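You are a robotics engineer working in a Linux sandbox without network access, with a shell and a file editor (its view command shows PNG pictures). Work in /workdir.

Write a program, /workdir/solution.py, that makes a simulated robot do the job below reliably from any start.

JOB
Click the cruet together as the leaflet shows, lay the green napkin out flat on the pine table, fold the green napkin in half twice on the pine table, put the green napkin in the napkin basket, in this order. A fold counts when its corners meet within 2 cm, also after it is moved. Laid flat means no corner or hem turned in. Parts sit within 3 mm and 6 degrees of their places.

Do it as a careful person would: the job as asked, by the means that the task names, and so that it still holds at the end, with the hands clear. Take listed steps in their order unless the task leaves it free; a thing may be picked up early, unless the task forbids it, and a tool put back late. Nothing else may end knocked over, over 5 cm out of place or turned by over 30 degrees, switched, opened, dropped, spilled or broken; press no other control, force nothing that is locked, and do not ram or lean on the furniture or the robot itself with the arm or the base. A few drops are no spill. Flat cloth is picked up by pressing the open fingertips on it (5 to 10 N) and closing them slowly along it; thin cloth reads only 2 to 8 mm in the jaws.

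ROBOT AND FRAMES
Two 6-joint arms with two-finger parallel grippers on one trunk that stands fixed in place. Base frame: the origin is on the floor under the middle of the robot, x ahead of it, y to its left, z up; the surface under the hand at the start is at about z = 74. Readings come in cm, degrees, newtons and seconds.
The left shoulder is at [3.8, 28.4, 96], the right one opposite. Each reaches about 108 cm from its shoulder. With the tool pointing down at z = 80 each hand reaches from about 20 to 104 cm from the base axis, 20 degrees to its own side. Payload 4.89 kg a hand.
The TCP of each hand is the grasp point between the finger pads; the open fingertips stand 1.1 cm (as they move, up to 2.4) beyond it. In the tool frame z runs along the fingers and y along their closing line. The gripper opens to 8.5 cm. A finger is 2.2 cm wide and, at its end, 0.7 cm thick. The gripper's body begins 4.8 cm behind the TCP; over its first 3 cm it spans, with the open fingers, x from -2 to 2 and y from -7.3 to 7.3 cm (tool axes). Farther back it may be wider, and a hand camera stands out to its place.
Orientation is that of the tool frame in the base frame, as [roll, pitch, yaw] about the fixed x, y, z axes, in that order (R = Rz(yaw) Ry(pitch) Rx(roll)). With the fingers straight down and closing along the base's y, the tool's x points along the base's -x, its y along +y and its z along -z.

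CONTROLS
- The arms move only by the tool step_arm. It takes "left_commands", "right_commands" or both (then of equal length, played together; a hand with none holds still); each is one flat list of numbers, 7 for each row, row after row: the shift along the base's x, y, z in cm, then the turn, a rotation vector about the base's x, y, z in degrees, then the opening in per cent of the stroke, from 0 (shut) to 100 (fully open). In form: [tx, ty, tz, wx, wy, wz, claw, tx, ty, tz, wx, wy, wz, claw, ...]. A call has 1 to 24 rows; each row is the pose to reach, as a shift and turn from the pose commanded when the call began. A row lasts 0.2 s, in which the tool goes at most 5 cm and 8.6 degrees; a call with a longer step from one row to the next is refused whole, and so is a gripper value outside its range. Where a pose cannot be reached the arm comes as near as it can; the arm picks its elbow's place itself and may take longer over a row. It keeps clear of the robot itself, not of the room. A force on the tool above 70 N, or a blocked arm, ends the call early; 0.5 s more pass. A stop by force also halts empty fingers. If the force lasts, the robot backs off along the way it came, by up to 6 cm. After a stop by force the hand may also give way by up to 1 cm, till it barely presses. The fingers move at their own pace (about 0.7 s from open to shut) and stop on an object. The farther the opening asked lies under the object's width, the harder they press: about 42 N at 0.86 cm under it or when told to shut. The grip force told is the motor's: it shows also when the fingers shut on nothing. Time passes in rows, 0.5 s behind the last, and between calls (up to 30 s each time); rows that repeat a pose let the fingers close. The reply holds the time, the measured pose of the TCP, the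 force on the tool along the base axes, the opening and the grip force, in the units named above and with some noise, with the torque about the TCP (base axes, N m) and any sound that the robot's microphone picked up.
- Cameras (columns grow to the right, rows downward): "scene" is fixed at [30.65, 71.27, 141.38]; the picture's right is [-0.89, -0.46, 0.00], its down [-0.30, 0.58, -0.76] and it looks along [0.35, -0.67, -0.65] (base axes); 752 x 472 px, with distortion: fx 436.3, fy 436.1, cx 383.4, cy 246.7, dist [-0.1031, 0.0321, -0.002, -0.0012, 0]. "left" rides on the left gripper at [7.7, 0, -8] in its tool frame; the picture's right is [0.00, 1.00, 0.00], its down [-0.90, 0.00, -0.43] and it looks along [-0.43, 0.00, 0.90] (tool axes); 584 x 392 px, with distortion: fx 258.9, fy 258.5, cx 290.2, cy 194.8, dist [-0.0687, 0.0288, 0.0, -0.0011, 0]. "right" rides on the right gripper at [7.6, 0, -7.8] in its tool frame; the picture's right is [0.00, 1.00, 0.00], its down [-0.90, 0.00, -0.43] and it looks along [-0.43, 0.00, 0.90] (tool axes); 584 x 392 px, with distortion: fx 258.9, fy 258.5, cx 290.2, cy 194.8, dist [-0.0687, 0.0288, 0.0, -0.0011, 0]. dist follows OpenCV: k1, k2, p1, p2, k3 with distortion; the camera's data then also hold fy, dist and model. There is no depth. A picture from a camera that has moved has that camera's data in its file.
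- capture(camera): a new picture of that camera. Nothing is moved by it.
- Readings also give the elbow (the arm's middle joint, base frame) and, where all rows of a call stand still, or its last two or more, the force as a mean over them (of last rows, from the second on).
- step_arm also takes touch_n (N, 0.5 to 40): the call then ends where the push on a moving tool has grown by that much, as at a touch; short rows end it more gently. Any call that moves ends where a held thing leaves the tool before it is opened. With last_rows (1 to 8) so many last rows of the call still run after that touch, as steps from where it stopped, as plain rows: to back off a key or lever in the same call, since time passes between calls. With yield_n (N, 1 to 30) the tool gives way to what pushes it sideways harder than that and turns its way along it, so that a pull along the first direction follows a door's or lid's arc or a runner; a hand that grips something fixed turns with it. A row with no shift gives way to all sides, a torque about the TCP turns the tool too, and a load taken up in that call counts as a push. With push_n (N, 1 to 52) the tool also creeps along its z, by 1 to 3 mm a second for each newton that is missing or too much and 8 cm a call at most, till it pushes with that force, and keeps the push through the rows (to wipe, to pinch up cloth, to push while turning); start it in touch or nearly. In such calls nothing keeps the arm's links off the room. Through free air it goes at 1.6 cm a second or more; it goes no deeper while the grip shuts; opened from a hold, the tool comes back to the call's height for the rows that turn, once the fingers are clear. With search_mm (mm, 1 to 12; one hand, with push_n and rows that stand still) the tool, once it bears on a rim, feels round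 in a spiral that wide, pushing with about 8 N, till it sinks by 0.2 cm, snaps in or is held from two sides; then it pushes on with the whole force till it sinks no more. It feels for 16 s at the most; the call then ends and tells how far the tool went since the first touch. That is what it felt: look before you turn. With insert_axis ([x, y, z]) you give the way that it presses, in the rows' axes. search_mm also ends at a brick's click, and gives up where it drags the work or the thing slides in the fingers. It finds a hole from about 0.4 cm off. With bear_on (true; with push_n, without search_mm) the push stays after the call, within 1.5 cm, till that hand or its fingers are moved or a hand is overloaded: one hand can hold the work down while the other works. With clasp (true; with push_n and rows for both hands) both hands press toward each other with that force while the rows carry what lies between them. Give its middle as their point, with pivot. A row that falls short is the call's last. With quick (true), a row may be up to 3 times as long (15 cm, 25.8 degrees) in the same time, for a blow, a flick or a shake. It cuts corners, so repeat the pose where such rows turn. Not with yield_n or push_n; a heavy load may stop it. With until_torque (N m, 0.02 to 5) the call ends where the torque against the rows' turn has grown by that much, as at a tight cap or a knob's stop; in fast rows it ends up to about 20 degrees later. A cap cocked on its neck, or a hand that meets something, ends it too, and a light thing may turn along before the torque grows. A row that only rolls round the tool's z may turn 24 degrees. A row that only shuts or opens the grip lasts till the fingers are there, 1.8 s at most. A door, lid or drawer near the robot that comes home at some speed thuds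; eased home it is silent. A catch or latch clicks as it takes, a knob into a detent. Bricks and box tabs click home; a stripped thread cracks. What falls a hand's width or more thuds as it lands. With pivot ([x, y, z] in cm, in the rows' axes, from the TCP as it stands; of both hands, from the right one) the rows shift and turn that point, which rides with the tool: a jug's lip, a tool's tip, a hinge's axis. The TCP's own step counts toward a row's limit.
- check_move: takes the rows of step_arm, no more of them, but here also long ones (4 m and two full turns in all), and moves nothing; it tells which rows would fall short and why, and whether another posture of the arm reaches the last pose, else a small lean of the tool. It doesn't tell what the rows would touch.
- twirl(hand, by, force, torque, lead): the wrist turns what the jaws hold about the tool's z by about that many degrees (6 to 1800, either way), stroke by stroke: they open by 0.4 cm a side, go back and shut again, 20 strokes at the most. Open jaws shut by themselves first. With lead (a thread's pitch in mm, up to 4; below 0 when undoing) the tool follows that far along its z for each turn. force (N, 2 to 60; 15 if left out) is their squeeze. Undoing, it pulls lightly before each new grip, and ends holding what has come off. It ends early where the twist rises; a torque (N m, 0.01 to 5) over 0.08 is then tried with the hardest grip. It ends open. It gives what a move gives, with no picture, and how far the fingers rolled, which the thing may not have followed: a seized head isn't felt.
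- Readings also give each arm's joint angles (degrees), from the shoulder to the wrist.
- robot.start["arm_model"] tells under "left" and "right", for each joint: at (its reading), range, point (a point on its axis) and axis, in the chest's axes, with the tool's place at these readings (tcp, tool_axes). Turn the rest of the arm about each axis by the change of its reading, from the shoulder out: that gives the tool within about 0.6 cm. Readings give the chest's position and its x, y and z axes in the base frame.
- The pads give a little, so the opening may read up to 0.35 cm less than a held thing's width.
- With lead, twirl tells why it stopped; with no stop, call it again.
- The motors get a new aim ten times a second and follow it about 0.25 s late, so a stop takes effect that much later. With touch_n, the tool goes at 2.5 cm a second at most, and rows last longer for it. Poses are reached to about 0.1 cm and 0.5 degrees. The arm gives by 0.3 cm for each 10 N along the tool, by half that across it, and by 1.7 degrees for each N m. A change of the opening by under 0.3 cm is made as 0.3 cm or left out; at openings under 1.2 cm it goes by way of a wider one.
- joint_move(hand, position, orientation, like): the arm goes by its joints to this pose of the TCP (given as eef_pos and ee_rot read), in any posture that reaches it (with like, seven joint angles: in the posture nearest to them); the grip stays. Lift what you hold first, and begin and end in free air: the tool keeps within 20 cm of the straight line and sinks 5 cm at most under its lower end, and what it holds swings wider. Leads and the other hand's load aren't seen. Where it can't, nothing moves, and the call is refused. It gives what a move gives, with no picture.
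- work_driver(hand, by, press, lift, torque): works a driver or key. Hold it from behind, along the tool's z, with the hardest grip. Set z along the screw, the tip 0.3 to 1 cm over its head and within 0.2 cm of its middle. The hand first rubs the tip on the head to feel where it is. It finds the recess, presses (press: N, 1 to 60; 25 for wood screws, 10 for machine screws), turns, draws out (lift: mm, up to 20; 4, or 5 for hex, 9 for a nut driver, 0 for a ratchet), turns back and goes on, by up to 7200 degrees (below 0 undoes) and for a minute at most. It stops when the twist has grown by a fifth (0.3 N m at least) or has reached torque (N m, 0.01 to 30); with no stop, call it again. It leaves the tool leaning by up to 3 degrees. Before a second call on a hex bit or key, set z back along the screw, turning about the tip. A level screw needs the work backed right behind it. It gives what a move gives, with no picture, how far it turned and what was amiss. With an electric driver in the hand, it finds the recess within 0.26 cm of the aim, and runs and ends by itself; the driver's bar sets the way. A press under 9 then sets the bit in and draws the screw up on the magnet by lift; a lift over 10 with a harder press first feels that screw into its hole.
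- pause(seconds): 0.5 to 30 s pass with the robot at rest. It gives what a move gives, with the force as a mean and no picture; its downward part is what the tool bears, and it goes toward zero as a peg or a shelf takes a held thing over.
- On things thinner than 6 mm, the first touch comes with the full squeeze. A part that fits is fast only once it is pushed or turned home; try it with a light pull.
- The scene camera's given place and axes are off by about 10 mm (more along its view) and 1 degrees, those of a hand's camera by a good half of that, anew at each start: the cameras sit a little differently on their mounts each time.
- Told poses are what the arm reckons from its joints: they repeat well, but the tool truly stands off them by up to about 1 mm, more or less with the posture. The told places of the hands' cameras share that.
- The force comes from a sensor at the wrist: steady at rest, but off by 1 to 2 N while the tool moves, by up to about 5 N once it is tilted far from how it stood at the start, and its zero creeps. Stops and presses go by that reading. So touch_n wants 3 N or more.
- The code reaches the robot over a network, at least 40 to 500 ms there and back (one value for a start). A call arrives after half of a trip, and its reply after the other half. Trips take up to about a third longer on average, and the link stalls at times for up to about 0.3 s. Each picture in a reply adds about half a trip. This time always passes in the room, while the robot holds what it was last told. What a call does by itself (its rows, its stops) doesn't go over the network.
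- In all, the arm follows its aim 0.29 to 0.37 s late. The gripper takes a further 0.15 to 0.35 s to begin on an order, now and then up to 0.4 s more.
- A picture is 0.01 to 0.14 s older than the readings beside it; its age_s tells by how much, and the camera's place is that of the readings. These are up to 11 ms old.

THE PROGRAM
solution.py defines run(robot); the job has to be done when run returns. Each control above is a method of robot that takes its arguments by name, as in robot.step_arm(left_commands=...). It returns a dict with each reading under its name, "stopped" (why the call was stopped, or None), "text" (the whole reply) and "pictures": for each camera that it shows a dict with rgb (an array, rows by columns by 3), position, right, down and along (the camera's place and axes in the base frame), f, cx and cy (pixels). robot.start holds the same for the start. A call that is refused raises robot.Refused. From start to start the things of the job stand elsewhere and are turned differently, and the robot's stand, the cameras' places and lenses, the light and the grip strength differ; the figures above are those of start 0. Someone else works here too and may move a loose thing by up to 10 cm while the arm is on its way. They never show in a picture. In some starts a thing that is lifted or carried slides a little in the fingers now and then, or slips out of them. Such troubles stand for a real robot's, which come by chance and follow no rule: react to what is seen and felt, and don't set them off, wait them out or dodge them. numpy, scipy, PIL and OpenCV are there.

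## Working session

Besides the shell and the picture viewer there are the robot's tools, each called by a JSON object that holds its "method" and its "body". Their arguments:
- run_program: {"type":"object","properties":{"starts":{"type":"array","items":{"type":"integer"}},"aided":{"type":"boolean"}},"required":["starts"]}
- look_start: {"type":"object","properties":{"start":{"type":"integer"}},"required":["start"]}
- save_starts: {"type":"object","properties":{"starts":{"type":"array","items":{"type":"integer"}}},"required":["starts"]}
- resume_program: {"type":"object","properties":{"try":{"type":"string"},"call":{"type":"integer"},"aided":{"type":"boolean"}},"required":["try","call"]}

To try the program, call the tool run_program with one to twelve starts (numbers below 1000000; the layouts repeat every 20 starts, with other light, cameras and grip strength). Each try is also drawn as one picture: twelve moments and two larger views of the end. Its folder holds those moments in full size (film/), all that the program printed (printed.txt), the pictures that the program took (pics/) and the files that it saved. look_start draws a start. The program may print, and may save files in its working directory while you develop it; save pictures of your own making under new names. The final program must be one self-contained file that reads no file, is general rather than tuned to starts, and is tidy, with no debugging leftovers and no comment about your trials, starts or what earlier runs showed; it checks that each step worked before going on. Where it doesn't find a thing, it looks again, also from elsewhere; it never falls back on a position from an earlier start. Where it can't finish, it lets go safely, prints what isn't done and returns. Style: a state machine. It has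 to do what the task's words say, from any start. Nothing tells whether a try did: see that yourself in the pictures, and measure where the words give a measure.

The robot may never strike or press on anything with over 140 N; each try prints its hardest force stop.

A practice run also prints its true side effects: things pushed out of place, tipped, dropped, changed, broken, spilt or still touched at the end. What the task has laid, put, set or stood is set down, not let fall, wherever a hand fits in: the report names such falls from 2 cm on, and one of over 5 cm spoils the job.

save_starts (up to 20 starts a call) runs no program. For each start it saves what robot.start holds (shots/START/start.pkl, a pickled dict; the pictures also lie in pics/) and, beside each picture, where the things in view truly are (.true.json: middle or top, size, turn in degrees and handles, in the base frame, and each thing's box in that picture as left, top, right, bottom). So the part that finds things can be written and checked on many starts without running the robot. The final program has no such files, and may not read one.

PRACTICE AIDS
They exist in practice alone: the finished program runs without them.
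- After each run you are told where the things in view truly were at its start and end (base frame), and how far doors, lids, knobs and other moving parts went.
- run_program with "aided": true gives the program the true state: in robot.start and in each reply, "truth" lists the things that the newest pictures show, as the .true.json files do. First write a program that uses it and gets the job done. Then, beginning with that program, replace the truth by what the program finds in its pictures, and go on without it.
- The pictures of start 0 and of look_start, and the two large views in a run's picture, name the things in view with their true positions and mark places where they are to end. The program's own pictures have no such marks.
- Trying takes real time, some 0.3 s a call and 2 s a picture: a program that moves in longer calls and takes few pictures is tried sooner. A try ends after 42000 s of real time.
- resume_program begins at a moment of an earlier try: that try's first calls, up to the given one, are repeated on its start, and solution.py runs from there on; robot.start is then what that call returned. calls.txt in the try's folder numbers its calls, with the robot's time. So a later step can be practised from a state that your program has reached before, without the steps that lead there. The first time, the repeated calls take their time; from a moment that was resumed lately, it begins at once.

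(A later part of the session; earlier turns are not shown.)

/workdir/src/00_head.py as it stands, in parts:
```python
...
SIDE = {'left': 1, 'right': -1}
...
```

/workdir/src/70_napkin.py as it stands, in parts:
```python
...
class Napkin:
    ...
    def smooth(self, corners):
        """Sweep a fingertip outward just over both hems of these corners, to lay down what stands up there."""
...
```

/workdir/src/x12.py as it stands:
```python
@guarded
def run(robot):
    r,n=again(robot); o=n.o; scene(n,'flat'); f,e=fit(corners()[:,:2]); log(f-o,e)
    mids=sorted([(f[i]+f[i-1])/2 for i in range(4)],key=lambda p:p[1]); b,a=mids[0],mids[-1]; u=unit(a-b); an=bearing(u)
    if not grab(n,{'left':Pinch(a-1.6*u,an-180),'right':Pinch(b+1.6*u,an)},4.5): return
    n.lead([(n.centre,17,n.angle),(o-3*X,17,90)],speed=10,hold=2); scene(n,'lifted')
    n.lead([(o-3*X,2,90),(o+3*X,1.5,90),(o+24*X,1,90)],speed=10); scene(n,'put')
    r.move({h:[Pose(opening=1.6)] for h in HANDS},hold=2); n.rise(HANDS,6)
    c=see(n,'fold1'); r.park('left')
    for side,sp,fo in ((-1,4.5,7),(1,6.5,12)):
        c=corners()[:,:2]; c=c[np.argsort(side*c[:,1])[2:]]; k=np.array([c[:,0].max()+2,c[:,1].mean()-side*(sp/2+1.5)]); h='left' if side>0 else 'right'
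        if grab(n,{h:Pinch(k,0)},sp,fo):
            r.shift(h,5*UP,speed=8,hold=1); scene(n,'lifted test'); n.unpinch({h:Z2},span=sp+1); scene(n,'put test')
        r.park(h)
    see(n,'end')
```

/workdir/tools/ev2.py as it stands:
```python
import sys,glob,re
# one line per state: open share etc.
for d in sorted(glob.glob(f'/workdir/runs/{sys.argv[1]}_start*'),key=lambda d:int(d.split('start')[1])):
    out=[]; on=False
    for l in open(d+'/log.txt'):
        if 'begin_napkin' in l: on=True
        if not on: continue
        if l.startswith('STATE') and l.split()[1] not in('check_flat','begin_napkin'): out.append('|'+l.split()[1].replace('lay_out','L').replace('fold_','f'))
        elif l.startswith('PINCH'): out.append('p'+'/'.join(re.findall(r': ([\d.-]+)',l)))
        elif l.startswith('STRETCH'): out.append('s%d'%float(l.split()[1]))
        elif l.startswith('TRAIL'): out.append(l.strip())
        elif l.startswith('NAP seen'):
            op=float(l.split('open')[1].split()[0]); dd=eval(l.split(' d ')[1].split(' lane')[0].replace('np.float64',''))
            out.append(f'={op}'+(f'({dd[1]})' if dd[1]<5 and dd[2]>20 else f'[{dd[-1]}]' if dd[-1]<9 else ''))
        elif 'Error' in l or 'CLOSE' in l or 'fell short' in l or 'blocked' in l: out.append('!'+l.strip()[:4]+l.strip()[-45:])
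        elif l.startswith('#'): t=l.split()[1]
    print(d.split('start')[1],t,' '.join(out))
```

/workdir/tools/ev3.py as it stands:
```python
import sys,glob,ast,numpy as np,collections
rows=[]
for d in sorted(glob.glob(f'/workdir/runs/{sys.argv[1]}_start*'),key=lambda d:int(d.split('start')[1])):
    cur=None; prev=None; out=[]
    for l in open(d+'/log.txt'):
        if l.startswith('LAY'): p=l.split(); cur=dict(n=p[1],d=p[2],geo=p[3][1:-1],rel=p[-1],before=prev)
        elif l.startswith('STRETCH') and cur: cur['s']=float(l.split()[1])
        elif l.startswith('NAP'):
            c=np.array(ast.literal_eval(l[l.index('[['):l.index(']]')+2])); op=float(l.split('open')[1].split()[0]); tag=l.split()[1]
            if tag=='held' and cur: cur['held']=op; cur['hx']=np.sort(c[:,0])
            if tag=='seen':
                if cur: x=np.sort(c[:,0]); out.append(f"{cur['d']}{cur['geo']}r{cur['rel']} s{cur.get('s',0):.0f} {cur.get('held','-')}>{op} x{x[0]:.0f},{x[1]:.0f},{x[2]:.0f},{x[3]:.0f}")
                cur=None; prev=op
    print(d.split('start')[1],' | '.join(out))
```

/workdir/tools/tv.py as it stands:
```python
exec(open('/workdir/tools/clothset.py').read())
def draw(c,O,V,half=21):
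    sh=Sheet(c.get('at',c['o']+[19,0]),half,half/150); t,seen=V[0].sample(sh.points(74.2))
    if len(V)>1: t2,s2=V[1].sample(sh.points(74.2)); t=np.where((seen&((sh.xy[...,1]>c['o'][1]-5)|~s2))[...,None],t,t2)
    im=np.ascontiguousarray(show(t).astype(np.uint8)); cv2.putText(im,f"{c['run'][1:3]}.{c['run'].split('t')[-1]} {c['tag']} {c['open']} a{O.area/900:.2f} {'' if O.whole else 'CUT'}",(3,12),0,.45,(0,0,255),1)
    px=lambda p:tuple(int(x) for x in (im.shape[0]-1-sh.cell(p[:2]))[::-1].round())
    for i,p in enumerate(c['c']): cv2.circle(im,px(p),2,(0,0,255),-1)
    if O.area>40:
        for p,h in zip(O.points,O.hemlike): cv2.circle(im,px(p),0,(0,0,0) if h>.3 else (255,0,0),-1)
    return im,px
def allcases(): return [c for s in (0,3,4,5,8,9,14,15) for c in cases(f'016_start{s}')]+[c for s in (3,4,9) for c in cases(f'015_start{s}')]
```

```bash
cd /workdir; python3 tools/ev2.py 023; python3 tools/ev3.py 023; python3 tools/pin.py 023
```

```text
40 t=539.6 =0.38 |L p0.2/0.36 s14 =0.54 |L p0.0/0.2 p0.0 p0.0 =0.47 |L p0.2/0.29 s12 !TOO ray([82.5       , -7.46957117, 76.83341667])] =0.77 |L p0.2/0.2 s18 =0.99 =0.99 |fonce p0.56/0.64 p0.0/0.2 p0.0 =0.92 |L p0.0/0.0 p0.2/0.0 p0.0 =0.95 |fonce p0.2/0.2 =0.58
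43 t=551.6 =0.38 |L p0.18/0.37 p0.22 s12 =0.75 |L p0.15/0.18 s19 =0.99 |fonce p0.0/0.18 p0.04 TRAIL ['right'] =0.32 |L p0.44/0.07 p0.33 TRAIL ['left'] =0.35 |L p0.18/0.3 s14 =0.57 |L |shake_out p0.18 TRAIL ['right'] =0.28 |L p0.22/0.0 p0.18 s17 =0.38 |L p0.22/0.15 s13 =0.42
44 t=534.2 =0.38 |L |shake_out p0.24 TRAIL ['right'] =0.35 |L p0.2/0.2 s18 =0.94 |L |shake_out p0.2 TRAIL ['right'] =0.4 |L p0.0/0.2 p0.2 s16 =0.88 |L |shake_out p0.2 TRAIL ['right'] =0.29 |L p0.2/0.2 s13 !#1787] F[-4.9, 54.7, 0.8] w6.43 g26.1  fell short !#1805.38] F[0.8, 2.2, 0.2] w8.53 g0.4  fell short =0.24 |L |shake_out !#187.14] F[-0.2, 0.5, 0.4] w4.52 g0.0  fell short =0.24 |L p0.28/0.2 !TOO ([ 49.5       , -17.45565505, 109.38341667])] TRAIL ['left', 'right'] !TOO ([ 42.5       , -17.45565505, 108.38341667])] !TOO ([ 66.5       , -17.45565505,  77.38341667])] !TOO ([ 49.51135186, -22.3       , 105.36883271])] =0.22 |L !TOO ([ 64.4377238 , -25.39125848,  88.24086861])] !TOO ([ 49.51135186, -22.3       , 105.36883271])] =0.22 |L |shake_out p0.24 TRAIL ['right'] =0.21 |L p0.2/0.24 s12 =0.53
45 t=544.2 =0.38 |L p0.2/0.0 p0.24 s14 =0.92 |L p0.2/0.2 s16 =0.8 |L p0.2/0.2 s18 =0.99 =0.99 |fonce p0.2/0.2 =0.61 |L p0.16/0.16 s22 =0.98 =1.0 |fonce p0.2/0.0 p0.0 p0.08 TRAIL ['left'] =0.45 |L p0.16/0.8 p0.36 s13 =0.52
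47 t=559.9 =0.38 |L p0.19/0.19 s12 =0.65 |L p0.19/0.19 s14 =0.88 |L p0.19/0.19 s18 =1.0 |fonce p0.19/0.0 p0.0 p0.0 =0.97 =0.98 |fonce p0.19/0.19 =0.58 |L p0.16/0.16 s20 =0.97 |fonce p0.0/0.19 p0.08 TRAIL ['right'] =0.45 |L p0.4/0.24 s15 =0.78 |L p0.19/0.19 s18 =0.98
48 t=526.2 =0.38 |L p0.2/0.2 s12 =0.68 |L p0.23/0.59 p0.2 s16 =0.64 |L p0.2/0.2 s18 =0.96 =0.98 |fonce p0.2/0.23 =0.53 |L p0.2/0.16 s22 =0.95 |fonce p0.2/0.2 =0.61 |L |shake_out p0.16 TRAIL ['right'] =0.21
49 t=533.3 =0.38 |L p0.2/0.15 s13 =0.61 |L p0.2/0.2 s19 =0.85 |L p0.0/0.2 p0.2 s20 =0.95 =0.98 |L p0.15/0.2 s15 =0.83 |L p0.2/0.2 s18 =0.97 |fonce p0.65/0.2 p0.48 p0.0 =0.92 |L p0.15/0.2 s21 =0.97
54 t=531.0 =0.38 |L p0.21/0.36 p0.27 s15 =0.51 |L p0.21/0.21 s18 =0.98 =0.99 |fonce p0.17/0.21 =0.57(4.7) |L p0.0/0.21 p0.17 s18 =0.91 |L p0.21/0.21 s15 =0.88 |L p0.0/0.21 p0.17 s17 =0.98 |fonce p0.08/0.23 TRAIL ['right'] =0.48
55 t=541.7 =0.38 |L p0.2/0.15 s13 =0.52 |L p0.0/0.2 p0.0 p0.0 =0.51 |L p0.0/0.2 p0.0 p0.0 =0.51 |L p0.0/0.2 p0.0 p0.15 s15 =0.62 |L p0.0/0.28 p0.2 s12 =0.75 |L p0.0/0.24 p0.0 p0.0 =0.74 |L p0.15/0.2 s18 =0.93 |fonce p0.24/0.08 p0.2 TRAIL ['left'] =0.4
56 t=559.5 =0.38 |L p0.2/0.2 s13 =0.69 |L p0.0/0.36 p0.0 p0.59 =0.67 |L p0.16/0.2 s17 =0.71 |L p0.2/0.0 p0.2 s14 =0.79 |L p0.07/0.16 s21 TRAIL ['right'] =0.33 |L p0.0/0.29 p0.16 s12 =0.39 |L p0.0/0.16 p0.16 s14 =0.77 |L p0.0/0.0 p0.0/0.2 p0.16 s24 =0.95
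58 t=559.1 =0.33 |L p0.17/0.21 !TOO ([ 59.5       ,  -7.89095316, 109.38341667])] TRAIL ['left', 'right'] !TOO ([ 52.5       ,  -7.89095316, 108.38341667])] !TOO ray([76.5       , -7.89095316, 77.38341667])] !TOO ([ 59.51135186, -12.6223997 , 105.36883271])] =0.36 |L p0.21/0.17 s26 =0.65 |L p0.17/0.17 s18 =0.95 |L p0.21/0.21 s18 =0.99 |fonce p0.0/0.21 p0.0 p0.44 =0.94 |fonce p0.23/0.21 =0.53 |L p0.17/0.17 s20 =0.89 |L p0.21/0.21 s14 =0.83
59 t=536.0 =0.38 |L p0.19/0.19 s12 =0.67 |L p0.19/0.19 s18 =0.97 |fonce p0.0/0.19 p0.0 p0.0 =0.93 |L p0.19/0.16 s16 =0.97 =0.9 |L p0.19/0.19 s18 =0.94 |fonce p0.19/0.19 =0.56 |L p0.16/0.16 s22 =0.98 |fonce p0.0/0.19 p0.0 p0.0 =0.88 |L p0.19/0.08 s16 =0.97
40 A3.2r0 s15 0.51>0.54 x9,15,35,36 | E2.7r0 s0 ->0.47 x10,15,32,35 | B4.4r0 s13 0.66>0.77 x10,14,34,38 | B3.2r0 s19 0.88>0.99 x9,9,37,38 | A2.7r0 s0 ->0.95 x5,11,33,38
43 E3.2r1 s13 0.61>0.75 x3,5,28,31 | B2.7r1 s19 0.87>0.99 x9,10,38,39 | A4.4r1 s0 ->0.35 x14,15,22,32 | A3.2r1 s15 0.52>0.57 x14,16,30,36 | B2.7r1 s18 0.27>0.38 x25,26,38,41 | B4.4r1 s14 0.37>0.42 x15,22,29,41
44 E3.2r2 s19 0.89>0.94 x2,2,30,31 | E2.7r2 s17 0.77>0.88 x2,3,23,31 | B4.4r2 s14 0.34>0.24 x6,11,14,20 | B3.2r2 s0 ->0.22 x10,24,25,28 | E2.7r2 s0 ->0.22 x10,24,25,28 | E3.2r2 s13 0.42>0.53 x-1,5,14,20
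45 E3.2r0 s15 0.83>0.92 x0,3,29,29 | B4.4r0 s17 0.75>0.8 x9,9,33,38 | A3.2r0 s18 0.9>0.99 x6,8,35,36 | A2.7r0 s22 0.94>0.98 x6,9,35,36 | B4.4r0 s13 0.45>0.52 x16,22,28,36
47 E3.2r1 s13 0.61>0.65 x-2,8,25,27 | A4.4r1 s15 0.79>0.88 x7,8,33,37 | B3.2r1 s19 0.9>1.0 x8,9,37,38 | B2.7r1 s20 0.91>0.97 x10,10,37,38 | A4.4r1 s16 0.72>0.78 x12,14,30,39 | E3.2r1 s18 0.88>0.98 x2,2,30,31
48 E3.2r2 s13 0.64>0.68 x2,8,26,27 | B4.4r2 s17 0.54>0.64 x12,22,36,38 | E3.2r2 s19 0.88>0.96 x1,5,30,31 | A2.7r2 s22 0.89>0.95 x7,10,35,36
49 E3.2r0 s13 0.55>0.61 x3,9,23,29 | A3.2r0 s20 0.78>0.85 x9,13,30,38 | B2.7r0 s20 0.9>0.95 x8,10,37,38 | B4.4r0 s16 0.76>0.83 x9,11,37,38 | A3.2r0 s18 0.88>0.97 x6,9,35,36 | A2.7r0 s21 0.91>0.97 x7,8,36,36
54 B3.2r1 s16 0.46>0.51 x15,21,34,41 | B3.2r1 s18 0.88>0.98 x9,9,38,39 | A2.7r1 s19 0.86>0.91 x6,11,32,39 | E4.4r1 s16 0.77>0.88 x1,4,26,31 | B3.2r1 s17 0.86>0.98 x9,9,37,38
55 E3.2r2 s13 0.63>0.52 x0,8,17,19 | A3.2r2 s0 ->0.51 x0,8,18,18 | B2.7r2 s0 ->0.51 x0,9,18,19 | E4.4r2 s15 0.52>0.62 x5,10,11,22 | A3.2r2 s13 0.68>0.75 x8,13,31,33 | E2.7r2 s0 ->0.74 x8,13,31,33 | B4.4r2 s18 0.86>0.93 x12,14,34,43
56 E3.2r0 s13 0.63>0.69 x2,8,27,30 | B2.7r0 s0 ->0.67 x4,7,27,30 | A4.4r0 s18 0.67>0.71 x8,16,27,34 | E3.2r0 s15 0.74>0.79 x3,4,28,30 | E2.7r0 s21 ->0.33 x15,21,24,35 | B4.4r0 s13 0.34>0.39 x10,30,34,39 | A3.2r0 s14 0.72>0.77 x6,8,30,34 | E2.7r0 s24 0.93>0.95 x2,3,30,31
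58 A3.2r1 s0 ->0.36 x3,19,21,26 | A2.7r1 s27 0.58>0.65 x11,23,25,34 | E4.4r1 s18 0.88>0.95 x-0,9,29,31 | B3.2r1 s19 0.9>0.99 x8,8,37,38 | A2.7r1 s21 0.84>0.89 x8,10,34,39 | A4.4r1 s15 0.76>0.83 x6,10,32,39
59 E3.2r2 s13 0.62>0.67 x-2,5,26,29 | B2.7r2 s19 0.89>0.97 x8,14,37,42 | A4.4r2 s17 0.87>0.97 x7,10,33,39 | A3.2r2 s19 0.91>0.94 x6,7,35,36 | B2.7r2 s22 0.95>0.98 x9,9,37,38 | E4.4r2 s17 0.9>0.97 x-1,5,28,31
('023', '2.7', False) {'miss': 18, 'ok': 18, 'jam': 1}
('023', '2.7', True) {'miss': 9, 'ok': 27}
('023', '3.2', False) {'jam': 5, 'miss': 10, 'ok': 24}
('023', '3.2', True) {'ok': 41, 'jam': 2, 'miss': 4}
('023', '4.4', False) {'ok': 7, 'miss': 1, 'jam': 1}
('023', '4.4', True) {'ok': 26, 'jam': 2, 'miss': 1}
ok 023 143 span z F | w1 F1 | w2 w3 g [ 4.47 76.54  1.5   0.53  6.3   0.2   0.2  36.6 ]
miss 023 43 span z F | w1 F1 | w2 w3 g [ 4.52 76.41  1.6   0.52  6.5   0.    0.   29.6 ]
jam 023 11 span z F | w1 F1 | w2 w3 g [ 1.64 76.54  0.8   0.6   2.6   0.6   0.48  7.6 ]
```

```bash
cd /workdir; grep -n -i "force\|blocked" runs/023_start*/log.txt | cut -c1-330 | head -20; for s in 44 55; do cat runs/023_start$s/printed.txt; done
```

```text
runs/023_start40/log.txt:69:#50 t=93.0 r [67.48, -52.3, 77.6] F[-0.2, 0.0, -2.6] w4.0 g36.5 touch_n stopped in row 1 (right hand): the force on the tool changed by as much as  
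runs/023_start40/log.txt:106:#72 t=144.0 l [64.45, 6.35, 109.0] F[0.5, -3.6, -0.2] w0.2 g37.1 r [64.46, -8.63, 109.19] F[-0.5, 3.2, -0.4] w0.36 g36.5 touch_n stopped in row 3 (left hand): the force on the tool changed by as much as w 
runs/023_start40/log.txt:177:#120 t=253.0 l [64.48, 5.49, 109.35] F[0.7, -2.7, 0.1] w0.2 g37.2 r [64.5, -7.71, 109.32] F[-0.8, 2.4, -1.1] w0.23 g36.9 touch_n stopped in row 3 (right hand): the force on the tool changed by as much as  
runs/023_start40/log.txt:212:#142 t=308.2 l [64.49, 8.47, 109.29] F[-0.6, -2.5, -0.5] w0.2 g36.1 r [64.5, -10.63, 109.38] F[0.1, 1.5, -0.5] w0.2 g36.9 touch_n stopped in row 4 (left hand): the force on the tool changed by as much as w 
runs/023_start43/log.txt:69:#50 t=79.1 r [56.61, -52.84, 77.6] F[-0.2, -0.6, -2.8] w4.0 g31.7 touch_n stopped in row 1 (right hand): the force on the tool changed by as much as  
runs/023_start43/log.txt:113:#78 t=140.7 l [54.39, 6.56, 109.46] F[0.0, -5.8, -0.8] w0.18 g31.9 r [54.46, -6.87, 109.24] F[-0.2, 5.0, -0.3] w0.22 g31.2 touch_n stopped in row 3 (left hand): the force on the tool changed by as much as w 
runs/023_start43/log.txt:145:#99 t=183.2 l [54.52, 9.55, 109.37] F[0.4, -1.6, 0.1] w0.15 g31.7 r [54.48, -9.88, 109.41] F[0.1, 0.8, -0.4] w0.18 g31.8 touch_n stopped in row 4 (left hand): the force on the tool changed by as much as w 
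runs/023_start43/log.txt:256:#175 t=361.6 l [54.5, 7.56, 109.42] F[-0.1, -5.9, 0.3] w0.18 g30.0 r [54.54, -7.59, 109.46] F[-0.3, 5.5, -1.3] w0.3 g32.2 touch_n stopped in row 3 (right hand): the force on the tool changed by as much as  
runs/023_start43/log.txt:327:#223 t=467.2 l [54.6, 9.17, 109.32] F[0.0, -1.3, -0.3] w0.18 g30.8 r [54.48, -9.17, 109.39] F[-0.1, 1.8, -0.4] w0.18 g32.1 touch_n stopped in row 7 (right hand): the force on the tool changed by as much as  
runs/023_start43/log.txt:363:#247 t=527.3 l [54.48, 6.96, 109.35] F[0.3, -2.7, -0.1] w0.22 g27.6 r [54.43, -7.06, 109.33] F[-0.3, 2.9, -0.1] w0.15 g25.9 touch_n stopped in row 4 (right hand): the force on the tool changed by as much as  
runs/023_start44/log.txt:69:#50 t=80.0 r [51.86, -63.19, 77.55] F[0.0, 0.0, -2.7] w4.0 g29.2 touch_n stopped in row 1 (right hand): the force on the tool changed by as much as  
runs/023_start44/log.txt:133:#90 t=170.5 l [49.49, -0.83, 109.42] F[0.2, -2.3, -0.3] w0.2 g28.3 r [49.44, -19.74, 109.36] F[0.3, 1.8, -0.1] w0.2 g29.0 touch_n stopped in row 9 (right hand): the force on the tool changed by as much as  
runs/023_start44/log.txt:198:#134 t=270.2 l [49.5, -1.8, 109.42] F[-0.4, -3.1, 0.7] w0.2 g28.7 r [49.57, -18.89, 109.42] F[-0.1, 3.3, 0.1] w0.2 g15.1 touch_n stopped in row 6 (left hand): the force on the tool changed by as much as w 
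runs/023_start44/log.txt:256:#172 t=359.2 l [49.49, -3.1, 109.26] F[0.1, -3.2, 0.3] w0.2 g28.9 r [49.51, -17.46, 109.41] F[-0.2, 3.9, 0.5] w0.2 g28.5 touch_n stopped in row 4 (left hand): the force on the tool changed by as much as w 
runs/023_start44/log.txt:269:#183 t=382.1 l [44.97, 4.24, 108.08] F[0.9, -29.5, 0.5] w8.56 g1.5 r [44.65, -24.82, 107.96] F[-1.5, 29.2, 1.1] w8.56 g0.2  stopped in row 5 (left hand): the force on the tool passed its limit at 99  
runs/023_start44/log.txt:278:#186 t=384.8 l [45.28, 6.4, 108.07] F[1.1, -26.9, -0.1] w8.56 g2.3  stopped in row 3 (left hand): the force on the tool passed its limit at 86  
runs/023_start44/log.txt:366:#231 t=488.1 l [65.01, -5.13, 77.48] F[-0.1, -0.3, -0.1] w4.52 g0.0 r [54.83, -14.14, 77.28] F[0.1, 0.2, -0.2] w4.52 g0.1 touch_n stopped in row 9 (left hand): the force on the tool changed by as much as w 
runs/023_start44/log.txt:374:#238 t=510.4 l [49.41, -3.51, 109.24] F[-0.4, -3.6, -0.1] w0.2 g29.3 r [49.4, -17.11, 109.11] F[-0.5, 2.5, 0.0] w0.2 g29.1 touch_n stopped in row 3 (left hand): the force on the tool changed by as much as w 
runs/023_start45/log.txt:69:#50 t=81.9 r [54.85, -52.81, 78.11] F[0.5, -0.1, -3.1] w4.0 g29.4 touch_n stopped in row 1 (right hand): the force on the tool changed by as much as  
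runs/023_start45/log.txt:113:#78 t=138.8 l [54.66, 5.55, 109.37] F[-0.1, -3.2, -0.2] w0.2 g29.8 r [54.71, -9.76, 109.09] F[0.3, 3.7, -0.6] w0.2 g30.2 touch_n stopped in row 4 (left hand): the force on the tool changed by as much as w 
Not done: lay the napkin flat; fold it once; fold it again; put it in the basket
Not done: fold it once; fold it again; put it in the basket
```

```bash
cd /workdir; grep -n "passed its limit" runs/023_start*/log.txt | cut -c1-200; sed -n 256,282p runs/023_start44/log.txt | cut -c1-230
```

```text
runs/023_start44/log.txt:269:#183 t=382.1 l [44.97, 4.24, 108.08] F[0.9, -29.5, 0.5] w8.56 g1.5 r [44.65, -24.82, 107.96] F[-1.5, 29.2, 1.1] w8.56 g0.2  stopped in row 5 (left hand): the force on the 
runs/023_start44/log.txt:278:#186 t=384.8 l [45.28, 6.4, 108.07] F[1.1, -26.9, -0.1] w8.56 g2.3  stopped in row 3 (left hand): the force on the tool passed its limit at 86  
runs/023_start55/log.txt:110:#75 t=136.1 l [40.06, 6.18, 76.98] F[0.2, -25.9, 0.7] w5.88 g12.4 r [40.06, -17.6, 76.81] F[1.0, 26.9, -0.3] w5.84 g12.9  stopped in row 8 (left hand): the force on the to
#172 t=359.2 l [49.49, -3.1, 109.26] F[0.1, -3.2, 0.3] w0.2 g28.9 r [49.51, -17.46, 109.41] F[-0.2, 3.9, 0.5] w0.2 g28.5 touch_n stopped in row 4 (left hand): the force on the tool changed by as much as w 
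STRETCH 13.95 3.55
#173 t=362.9 l [28.51, -3.37, 91.45] F[-0.2, -2.3, 1.5] w0.2 g28.7 r [28.43, -17.23, 91.43] F[0.0, 2.0, 0.3] w0.2 g28.8   
#174 t=367.7 l [67.54, -3.32, 77.43] F[-1.0, -2.9, 1.6] w0.2 g28.7 r [67.58, -17.28, 77.36] F[-1.0, 2.2, 1.5] w0.2 g28.6   
   pic 175 scene
NAP held [[17.4, 0.7, 0.1], [34.5, -11.2, 1.0], [22.6, 1.5, 0.8], [29.7, 9.9, 1.0]] top 4.7 open 0.34 d [5.3, 11.0, 15.4, 17.4, 20.9, 21.6] lane [31.5, -10.3]
#176 t=368.9 l [67.54, -3.33, 76.97] F[0.0, -2.1, 4.4] w0.2 g28.4 r [67.53, -17.23, 76.86] F[-0.3, 2.6, 1.5] w0.2 g28.8   
#177 t=371.8 l [67.55, -0.56, 76.58] F[-0.2, -1.1, 1.1] w5.48 g0.2 r [67.58, -20.01, 76.57] F[-0.1, 1.4, 0.3] w5.48 g0.0   
#178 t=375.1 l [67.45, 3.63, 76.77] F[4.6, -54.6, 0.0] w6.4 g25.8 r [67.25, -24.2, 76.47] F[-4.9, 54.7, 0.8] w6.43 g26.1  fell short 
#179 t=377.6 l [67.52, 3.2, 84.67] F[2.5, -35.2, -0.4] w6.08 g17.0 r [67.23, -23.74, 84.46] F[-2.9, 35.1, -0.3] w6.12 g17.3   
#180 t=380.2 l [49.69, 2.41, 105.12] F[-0.5, -1.0, 0.1] w8.53 g0.7 r [49.69, -23.05, 105.38] F[0.8, 2.2, 0.2] w8.53 g0.4  fell short 
   pic 181 left
   pic 182 right
#183 t=382.1 l [44.97, 4.24, 108.08] F[0.9, -29.5, 0.5] w8.56 g1.5 r [44.65, -24.82, 107.96] F[-1.5, 29.2, 1.1] w8.56 g0.2  stopped in row 5 (left hand): the force on the tool passed its limit at 99  
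   pic 184 left
   pic 185 right
box 21.6 [46.85, 22.65] 0.0 0.53
box 14.0 [48.8, -44.0] 1.0 0.44
NAP seen [[19.9, -1.1, 18.6], [14.0, -13.8, 25.2], [5.8, 3.5, 23.6], [10.7, 11.9, 18.8]] top 34.0 open 0.24 d [10.8, 15.5, 15.7, 15.9, 19.2, 26.7] lane [31.5, -10.3]
STATE check_flat
STATE lay_out
STATE shake_out
#186 t=384.8 l [45.28, 6.4, 108.07] F[1.1, -26.9, -0.1] w8.56 g2.3  stopped in row 3 (left hand): the force on the tool passed its limit at 86  
#187 t=387.2 r [64.62, -7.72, 88.14] F[-0.2, 0.5, 0.4] w4.52 g0.0  fell short 
#188 t=388.6 r [64.61, -7.74, 88.18] F[-0.3, 0.5, 0.5] w4.52 g0.1   
#189 t=390.3 r [64.62, -7.74, 96.17] F[-0.3, 0.0, 0.1] w4.52 g0.0   
#190 t=392.5 l [49.58, 1.89, 105.34] F[-1.4, -0.3, 1.1] w8.48 g0.1 r [49.49, -22.31, 105.38] F[0.8, 1.2, 0.4] w8.53 g0.1   
```

```bash
cd /workdir; n=$(grep -n "passed its limit" runs/023_start55/log.txt | cut -d: -f1); sed -n $((n-14)),$((n+6))p runs/023_start55/log.txt | cut -c1-230; ls runs/023_start55/ runs/023_start55/film
```

```text
#64 t=110.5 l [38.79, 5.4, 76.54] F[1.9, -1.7, 9.1] w0.43 g1.3 r [49.65, -4.41, 76.53] F[-0.3, 0.4, 5.3] w0.56 g0.1 push_n  
#65 t=112.2 l [38.74, 5.38, 76.54] F[2.3, -1.5, 7.0] w0.2 g36.6 r [49.64, -4.38, 76.52] F[-0.9, 0.7, 5.2] w0.15 g36.9   
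#66 t=113.6 l [38.62, 5.42, 77.16] F[1.6, -1.0, 0.3] w0.2 g36.8 r [49.56, -4.33, 77.16] F[-0.7, 0.7, -0.2] w0.15 g37.1   
PINCH {'left': 0.2, 'right': 0.15} [36.8, 37.1]
#67 t=117.4 l [54.45, 1.66, 109.43] F[0.2, -3.5, 0.0] w0.2 g36.6 r [54.56, -13.01, 109.49] F[-0.3, 4.0, -0.9] w0.15 g37.0   
#68 t=119.6 l [54.43, 1.38, 109.43] F[0.3, -12.5, -0.4] w0.2 g37.2 r [54.47, -12.7, 109.47] F[-0.2, 12.6, 0.2] w0.2 g37.3   
#69 t=120.8 l [54.48, 1.33, 109.47] F[0.3, -10.1, 0.0] w0.2 g36.9 r [54.48, -12.59, 109.51] F[-0.3, 10.0, 0.6] w0.15 g36.2 touch_n stopped in row 3 (right hand): the force on the tool changed by as much as  
STRETCH 13.12 10.05
#70 t=124.0 l [78.53, 0.99, 106.32] F[0.8, -0.9, 0.4] w0.2 g36.4 r [78.58, -12.35, 106.36] F[-0.2, 1.4, 0.5] w0.15 g36.9   
#71 t=129.5 l [39.93, 1.02, 77.39] F[0.4, -0.5, 0.4] w0.2 g36.7 r [39.96, -12.31, 77.45] F[2.0, 0.6, 2.7] w0.15 g36.8   
   pic 72 scene
NAP held [[29.5, 11.1, 0.1], [25.7, -7.1, 0.3], [7.5, -5.3, 0.1], [4.0, 6.8, 0.0]] top 4.2 open 0.63 d [12.6, 18.3, 18.6, 25.8, 25.9, 27.4] lane [36.5, -5.65]
#73 t=130.7 l [40.0, 0.91, 76.89] F[0.3, -0.3, 0.4] w0.2 g36.3 r [39.98, -12.19, 77.0] F[-1.1, 0.1, 6.0] w0.15 g37.3   
#74 t=133.6 l [40.01, 3.68, 76.5] F[0.1, -0.6, 0.6] w5.56 g0.0 r [39.98, -14.95, 76.48] F[0.1, 1.5, 0.1] w5.52 g0.1   
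#75 t=136.1 l [40.06, 6.18, 76.98] F[0.2, -25.9, 0.7] w5.88 g12.4 r [40.06, -17.6, 76.81] F[1.0, 26.9, -0.3] w5.84 g12.9  stopped in row 8 (left hand): the force on the tool passed its limit at 83  
#76 t=137.8 l [39.99, 6.01, 84.94] F[0.4, -14.7, -0.2] w5.73 g7.0 r [40.0, -17.31, 84.74] F[0.8, 15.4, -0.9] w5.68 g6.9   
#77 t=140.4 l [54.48, 6.58, 105.27] F[-0.2, 0.0, 0.8] w8.53 g0.0 r [54.47, -17.76, 105.3] F[-0.5, 0.3, 0.0] w8.48 g0.0   
   pic 78 left
   pic 79 right
box 21.6 [49.9, 27.3] 1.0 0.81
box 14.0 [54.15, -40.65] 4.0 1.02
runs/023_start55/:
cal.pkl
calls.txt
film
film.png
log.txt
pics
printed.txt
solution.py

runs/023_start55/film:
00_0s.png
01_24s.png
02_51s.png
03_92s.png
04_120s.png
05_145s.png
06_184s.png
07_228s.png
08_286s.png
09_373s.png
10_456s.png
11_542s.png
```

```bash
cd /workdir; python3 tools/seq.py 6 023_start40:3:9 023_start45:3:9 023_start47:3:9; python3 -c "
from PIL import Image; print(Image.open('/workdir/v/a.png').size)"
```

```text
(1818, 909)
```

View /workdir/v/a.png

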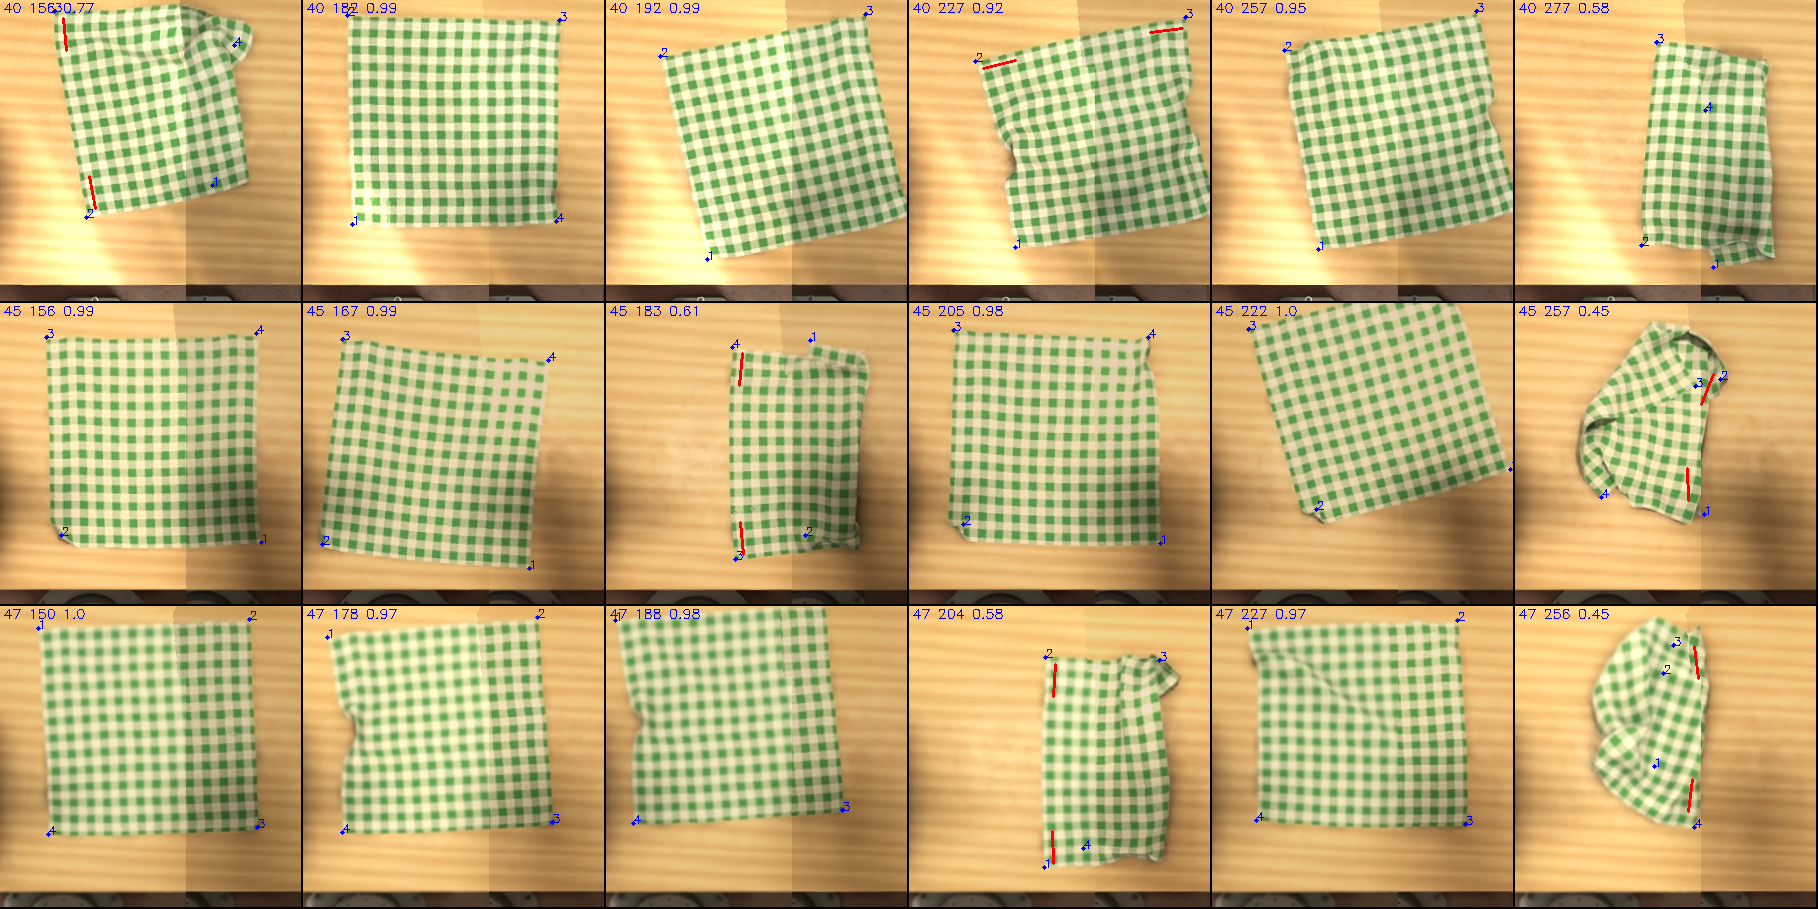

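```bash
cd /workdir; for s in 45 47 54; do echo == $s; awk '/STATE fold_once/{c++} c==1||c==2' runs/023_start$s/log.txt | awk '/STATE lay_out/{exit} {print}' | grep -v "^box\|pic" | cut -c1-210 | head -42; done
```

```text
== 45
STATE fold_once
#141 t=274.1 l [57.39, 20.65, 88.19] F[-0.4, -0.1, 0.4] w4.52 g0.0 r [53.32, -19.03, 88.16] F[0.6, 0.0, -0.3] w4.52 g0.0   
#142 t=275.8 l [56.68, 13.67, 81.17] F[-0.4, -0.2, 0.4] w4.52 g0.0 r [53.99, -12.1, 81.17] F[0.2, -0.1, -0.4] w4.52 g0.1   
#143 t=278.4 l [56.67, 13.75, 77.0] F[0.1, 0.4, 0.1] w4.52 g0.0 r [54.01, -12.07, 76.98] F[0.5, 0.2, -0.2] w4.52 g0.0 touch_n  
#144 t=279.7 l [56.68, 13.78, 76.28] F[-0.1, 0.1, 1.1] w4.52 g0.1 r [53.99, -12.07, 76.27] F[0.3, 0.4, 1.9] w4.52 g0.0 push_n  
#145 t=282.4 l [56.62, 13.05, 76.52] F[-0.5, -21.0, 5.7] w0.92 g14.9 r [54.17, -11.45, 76.53] F[1.7, 19.4, 6.3] w0.88 g14.6 push_n  
#146 t=284.4 l [56.62, 12.95, 76.53] F[-1.8, -24.6, 5.8] w0.52 g20.3 r [54.13, -11.26, 76.53] F[3.1, 25.4, 5.5] w0.52 g20.2   
#147 t=286.6 l [56.55, 12.57, 77.23] F[-2.1, -19.6, -0.3] w0.2 g29.2 r [54.05, -10.92, 77.18] F[2.3, 19.9, -0.5] w0.2 g30.2   
PINCH {'left': 0.2, 'right': 0.2} [29.2, 30.2]
#148 t=292.0 l [43.99, 10.52, 93.46] F[13.2, 0.0, -0.2] w0.2 g29.9 r [67.34, 9.43, 93.13] F[-13.3, 0.3, -0.2] w0.2 g29.7   
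NAP hanging [[34.2, 8.0, 8.0], [5.4, 9.4, 8.3], [4.5, 16.2, 5.0], [33.0, 15.0, 6.7]] top 18.8 open 0.32 d [7.2, 7.6, 28.3, 28.6, 28.8, 30.9] lane [36.75, -2.05]
#150 t=296.3 l [44.03, -12.44, 77.43] F[12.3, -0.1, -0.1] w0.2 g29.8 r [67.34, -13.58, 77.08] F[-12.0, 1.2, -0.5] w0.2 g29.8   
#151 t=299.5 l [44.23, -12.39, 77.46] F[0.4, -0.1, 0.1] w2.0 g0.1 r [67.06, -13.63, 76.95] F[0.6, 0.5, -0.8] w2.0 g0.1   
#152 t=301.4 l [43.62, -14.44, 85.32] F[-0.2, 0.3, -0.1] w2.0 g0.1 r [67.79, -15.63, 85.26] F[0.3, 0.2, -0.3] w2.0 g0.1   
#153 t=305.2 l [54.2, 9.88, 105.26] F[0.0, -0.9, -0.4] w8.48 g0.0 r [55.47, -14.04, 105.71] F[0.7, 0.2, -0.9] w8.52 g0.1   
NAP seen [[34.8, -7.5, 0.1], [7.5, -6.8, 0.1], [4.1, 3.0, 0.1], [33.8, 3.3, 0.1]] top 2.2 open 0.61 d [10.3, 10.8, 27.4, 28.3, 29.7, 32.4] lane [36.75, -2.05]
FOLDED? [28.29, 17.98] [30.34, 19.59] 0.88
STATE check_flat
FLAT? 0.58 [28.29, 17.98] sides [17.16, 27.02, 17.91, 29.31] off [5.52, 4.89, 6.04, 6.36] ang [99.0, 140.0, 118.0, 113.0]
== 47
STATE fold_once
#123 t=250.3 l [53.51, 8.13, 88.11] F[0.7, -1.1, -0.2] w4.51 g0.1 r [55.01, -32.06, 88.13] F[-0.5, 0.5, 0.4] w4.51 g0.0   
#124 t=252.2 l [53.75, 1.05, 81.15] F[0.5, -0.9, 0.0] w4.51 g0.1 r [54.77, -25.02, 81.19] F[0.0, -0.2, 0.3] w4.51 g0.0   
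#125 t=254.9 l [53.78, 1.05, 76.95] F[0.6, -0.5, -0.5] w4.51 g0.0 r [54.78, -25.04, 77.01] F[-0.3, 0.1, 0.7] w4.51 g0.1 touch_n  
#126 t=256.4 l [53.83, 1.04, 76.28] F[-0.6, -1.0, 3.7] w4.51 g0.1 r [54.8, -25.01, 76.46] F[-0.5, 0.5, 0.7] w4.51 g0.1 push_n  
#127 t=260.2 l [53.86, 0.88, 76.53] F[-0.3, -4.9, 5.7] w0.45 g3.3 r [54.81, -24.96, 76.51] F[-0.9, 2.8, 7.2] w0.48 g1.2 push_n  
#128 t=261.7 l [53.88, 0.91, 76.52] F[-0.8, -3.9, 5.9] w0.19 g40.6 r [54.78, -24.99, 76.48] F[-0.9, 1.4, 8.9] w0.0 g32.8   
#129 t=262.8 l [53.79, 0.99, 77.09] F[0.0, -1.2, -0.6] w0.19 g41.0 r [54.76, -25.02, 77.17] F[-0.2, 0.2, 0.1] w0.0 g32.6  stopped in row 3 (right hand): the held thing left the tool; the commanded  
PINCH {'left': 0.19, 'right': 0.0} [41.0, 32.6]
#130 t=264.5 r [54.77, -25.02, 79.09] F[-0.2, 0.3, 0.0] w4.96 g0.1   
#131 t=266.4 r [54.75, -25.02, 76.9] F[-0.4, 0.1, 0.5] w4.96 g0.0 touch_n  
#132 t=267.8 r [54.75, -24.99, 76.25] F[-0.1, 0.1, 0.5] w4.96 g0.1 push_n  
#133 t=272.1 r [54.84, -24.95, 76.51] F[-0.2, 2.3, 4.7] w0.45 g1.4 push_n  
#134 t=273.6 r [54.85, -25.01, 76.47] F[0.2, 1.1, 4.0] w0.0 g32.7   
#135 t=275.0 r [54.85, -25.03, 77.08] F[0.0, 0.7, 0.0] w0.0 g32.9   
PINCH {'right': 0.0} [32.9]
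#136 t=276.7 r [54.75, -25.05, 79.01] F[-0.1, 0.1, -0.3] w5.52 g0.1   
#137 t=278.6 r [54.75, -25.04, 76.84] F[0.1, 0.2, 0.9] w5.52 g0.1 touch_n  
#138 t=280.0 r [54.74, -25.05, 76.28] F[0.3, 0.1, 0.7] w5.52 g0.0 push_n  
#139 t=285.0 r [54.83, -25.04, 76.52] F[-0.4, 0.0, 0.7] w0.64 g0.1 push_n stopped in row 9 (right hand): the held thing left the tool; the commanded  
#140 t=286.5 r [54.82, -25.04, 76.52] F[-0.2, 0.2, 0.4] w0.0 g30.6   
#141 t=287.9 r [54.81, -25.06, 77.29] F[0.0, 0.6, 0.0] w0.0 g30.3   
PINCH {'right': 0.0} [30.3]
#142 t=289.6 r [54.81, -25.04, 78.88] F[-0.1, 0.4, -0.2] w6.0 g0.1   
#143 t=291.5 l [53.79, 0.99, 77.1] F[0.1, -0.8, -0.2] w2.0 g0.1 r [54.81, -25.04, 78.87] F[0.0, 0.4, 0.1] w6.0 g0.1   
#144 t=293.3 l [53.78, 1.01, 85.1] F[0.4, -0.9, -0.4] w2.0 g0.1 r [54.76, -25.06, 86.83] F[0.0, 0.5, -0.1] w6.0 g0.0   
#145 t=295.6 l [49.47, -0.08, 105.41] F[-0.3, -0.8, -1.0] w8.48 g0.1 r [49.49, -24.16, 105.36] F[0.1, 0.7, -0.4] w8.51 g0.0   
NAP seen [[35.7, 17.7, 0.1], [38.4, -11.8, 0.1], [9.7, -13.8, 0.6], [8.3, 15.5, 0.1]] top 1.8 open 0.97 d [27.5, 28.8, 29.3, 29.6, 40.6, 40.8] lane [31.5, -12.09]
FOLDED? [28.84, 28.69] [29.68, 29.06] 0.96
STATE check_flat
FLAT? 0.92 [28.84, 28.69] sides [28.47, 28.96, 27.13, 28.82] off [0.4, 0.99, 0.84, 0.32] ang [116.0, 115.0, 113.0, 119.0]
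#148 t=299.7 r [47.99, -52.03, 105.96] F[0.3, 0.9, 0.0] w8.51 g0.0   
#149 t=301.8 l [68.91, -3.68, 88.41] F[0.3, -1.3, -0.1] w0.0 g33.1   
#150 t=303.5 l [68.92, -3.66, 81.38] F[-0.3, -1.7, 0.4] w0.0 g33.4   
#151 t=309.2 l [61.34, 3.61, 76.87] F[-0.2, -0.7, -0.1] w0.0 g32.6   
#152 t=311.6 l [69.94, 4.14, 79.91] F[0.1, -1.6, -0.7] w0.0 g33.0   
#153 t=313.5 l [69.93, 4.15, 87.93] F[0.6, -0.7, -0.6] w0.0 g32.8   
#154 t=316.0 l [49.48, -0.06, 105.35] F[0.4, -0.8, -0.2] w8.48 g0.1 r [49.55, -24.08, 105.34] F[-0.3, 0.5, 0.4] w8.51 g0.0   
NAP seen [[38.1, 19.7, 0.1], [40.5, -9.6, 0.1], [11.5, -12.1, 0.4], [9.6, 17.2, 0.1]] top 1.7 open 0.98 d [28.6, 29.1, 29.4, 29.4, 40.9, 41.5] lane [31.5, -12.09]
STATE check_flat
FLAT? 0.94 [28.94, 29.18] sides [28.66, 28.67, 28.05, 28.88] off [0.64, 0.52, 0.7, 0.24] ang [122.0, 120.0, 114.0, 121.0]
STATE fold_once
== 54
STATE fold_once
#123 t=258.6 l [60.79, 16.47, 88.16] F[0.0, -0.4, 0.4] w4.51 g0.0 r [54.94, -23.29, 88.15] F[0.6, 0.3, 0.6] w4.51 g0.0   
#124 t=260.4 l [59.7, 9.46, 81.13] F[0.1, 0.0, 0.4] w4.51 g0.0 r [55.93, -16.33, 81.17] F[0.4, 0.3, 0.9] w4.51 g0.0   
#125 t=263.0 l [59.75, 9.48, 76.98] F[0.1, -0.1, 0.8] w4.51 g0.2 r [55.96, -16.35, 76.94] F[0.0, -0.1, 0.3] w4.51 g0.0 touch_n  
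#126 t=264.4 l [59.75, 9.48, 76.36] F[0.0, 0.2, 1.0] w4.51 g0.1 r [55.97, -16.33, 76.29] F[0.6, 0.1, 1.7] w4.51 g0.1 push_n  
#127 t=268.9 l [59.78, 9.28, 76.54] F[-0.7, -7.5, 9.4] w0.67 g3.7 r [56.03, -16.03, 76.53] F[2.0, 9.6, 6.6] w0.67 g6.1 push_n  
#128 t=274.7 l [59.78, 9.28, 76.54] F[-0.6, -7.9, 9.4] w0.67 g4.1 r [56.03, -16.03, 76.53] F[2.0, 9.7, 6.8] w0.67 g6.3   
REGRIP {'left': (0.67, 4.1), 'right': (0.67, 6.3)}
#129 t=277.6 l [59.76, 9.38, 76.6] F[0.0, -0.8, 0.6] w1.55 g0.5 r [56.01, -16.15, 76.56] F[0.6, 0.1, 0.7] w1.6 g0.0   
#130 t=280.4 l [59.79, 9.33, 76.72] F[-0.1, -1.5, 3.3] w0.67 g5.2 r [56.06, -16.14, 76.58] F[1.6, 1.2, 2.6] w0.57 g0.6   
#131 t=286.2 l [59.78, 9.3, 76.71] F[-0.2, -3.0, 2.9] w0.71 g5.4 r [56.05, -16.04, 76.56] F[1.4, 3.6, 0.9] w0.21 g36.9   
#132 t=288.2 l [59.69, 9.06, 77.48] F[-0.1, -6.9, 0.5] w0.17 g31.6 r [56.06, -15.88, 77.35] F[1.3, 7.4, -0.2] w0.21 g37.4   
PINCH {'left': 0.17, 'right': 0.21} [31.6, 37.4]
#133 t=293.8 l [42.88, 9.88, 93.49] F[7.5, 0.3, 0.3] w0.17 g31.5 r [68.06, 9.55, 93.4] F[-6.7, -0.5, -0.3] w0.21 g36.5   
NAP hanging [[34.4, 6.7, 6.5], [5.4, 9.0, 4.8], [6.6, 17.5, 3.8], [34.6, 13.4, 8.6]] top 19.1 open 0.29 d [7.0, 8.6, 28.7, 29.1, 29.8, 29.9] lane [36.5, -2.3]
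#135 t=298.3 l [42.94, -13.09, 77.57] F[6.3, 1.7, 2.9] w0.17 g31.1 r [68.11, -13.5, 77.39] F[-5.0, 0.4, 0.7] w0.21 g36.9   
#136 t=301.7 l [43.15, -13.02, 77.68] F[-0.1, -0.1, 0.5] w1.95 g0.1 r [67.89, -13.54, 77.35] F[0.6, 0.4, 1.1] w1.99 g0.0   
#137 t=303.7 l [43.11, -15.02, 85.62] F[0.1, 0.2, 0.0] w1.95 g0.1 r [67.92, -15.56, 85.36] F[0.8, 0.2, 0.4] w1.99 g0.2   
#138 t=307.5 l [54.48, 9.71, 105.29] F[-0.5, -0.5, -0.1] w8.53 g0.2 r [54.51, -14.38, 105.39] F[1.2, -0.8, 0.3] w8.53 g0.0   
NAP seen [[34.8, -3.6, 0.2], [5.8, -2.2, 0.1], [4.6, 2.0, 0.1], [32.3, 0.4, 0.1]] top 2.2 open 0.57 d [4.4, 4.7, 26.6, 27.7, 29.0, 30.7] lane [36.5, -2.3]
FOLDED? [29.3, 16.2] [29.88, 17.35] 0.93
STATE check_flat
FLAT? 0.53 [29.3, 16.2] sides [15.45, 28.8, 15.14, 27.25] off [6.72, 6.93, 7.16, 6.66] ang [133.0, 131.0, 139.0, 114.0]
```

```bash
cd /workdir; grep -n "def fold_once" -A22 src/old_70_napkin.txt; grep -n "def fold" -A32 src/x12.py src/x13.py | cut -c1-220 | head -120
```

```text
155:    def fold_once(self):
156-        """Lift the napkin by its middle line and lay the hanging halves down together."""
157-        hands, corners = self.hands, self.outline.corners(SIZE, SIZE)[0]
158-        middles = sorted((self.outline.nearest((corners[k] + corners[k - 1]) / 2) for k in range(4)), key=lambda p: -p[1])
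159-        ends = middles[0], middles[-1]
160-        line = unit(ends[0] - ends[1])
161-        pinches = {h: Pinch(end - 1.6 * SIDE[h] * line, bearing(line) - 90 - 90 * SIDE[h]) for h, end in zip(HANDS, ends)}
162-        if not hands.take(pinches):
163-            return
164-        if hands.lead([(hands.centre, 15, hands.angle), (self.lane(2), 15, 90)], speed=12, hold=1) and hands.lead(
165-                [(self.lane(20), 1.5, 90), (self.lane(26), 1, 90)], speed=10):
166-            hands.let_go(HANDS, onward=VAR['on1'] * AHEAD)
167-        else:
168-            self.trail()
169-
170-    def fold_again(self):
171-        """Gather both layers across the middle of the strip, lift it there and lay it down toward the basket."""
172-        hands, strip = self.hands, self.outline.fit(SIZE, SIZE / 2)
173-        middle = strip.mean(0)
174-        if not hands.take({'right': Pinch(middle, yaw_closing(strip[1] - strip[0]), VAR['span'])}, VAR['force']):
175-            return
176-        if VAR['shallow']:  # DEV
177-            self.rig.go('right', opening=1.5, hold=2); self.rig.shift('right', 1.2 * UP, speed=4); self.rig.go('right', opening=0.55, hold=2); self.rig.go('right', opening=0.0, hold=2); log('REGRIP', self.rig.width('right')); hands.find_line()  # DEV
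```

```bash
cd /workdir
python3 tools/seq.py 7 023_start55:0:7 023_start56:0:7 023_start44:0:7 023_start43:0:7
```

```text
(no output)
```

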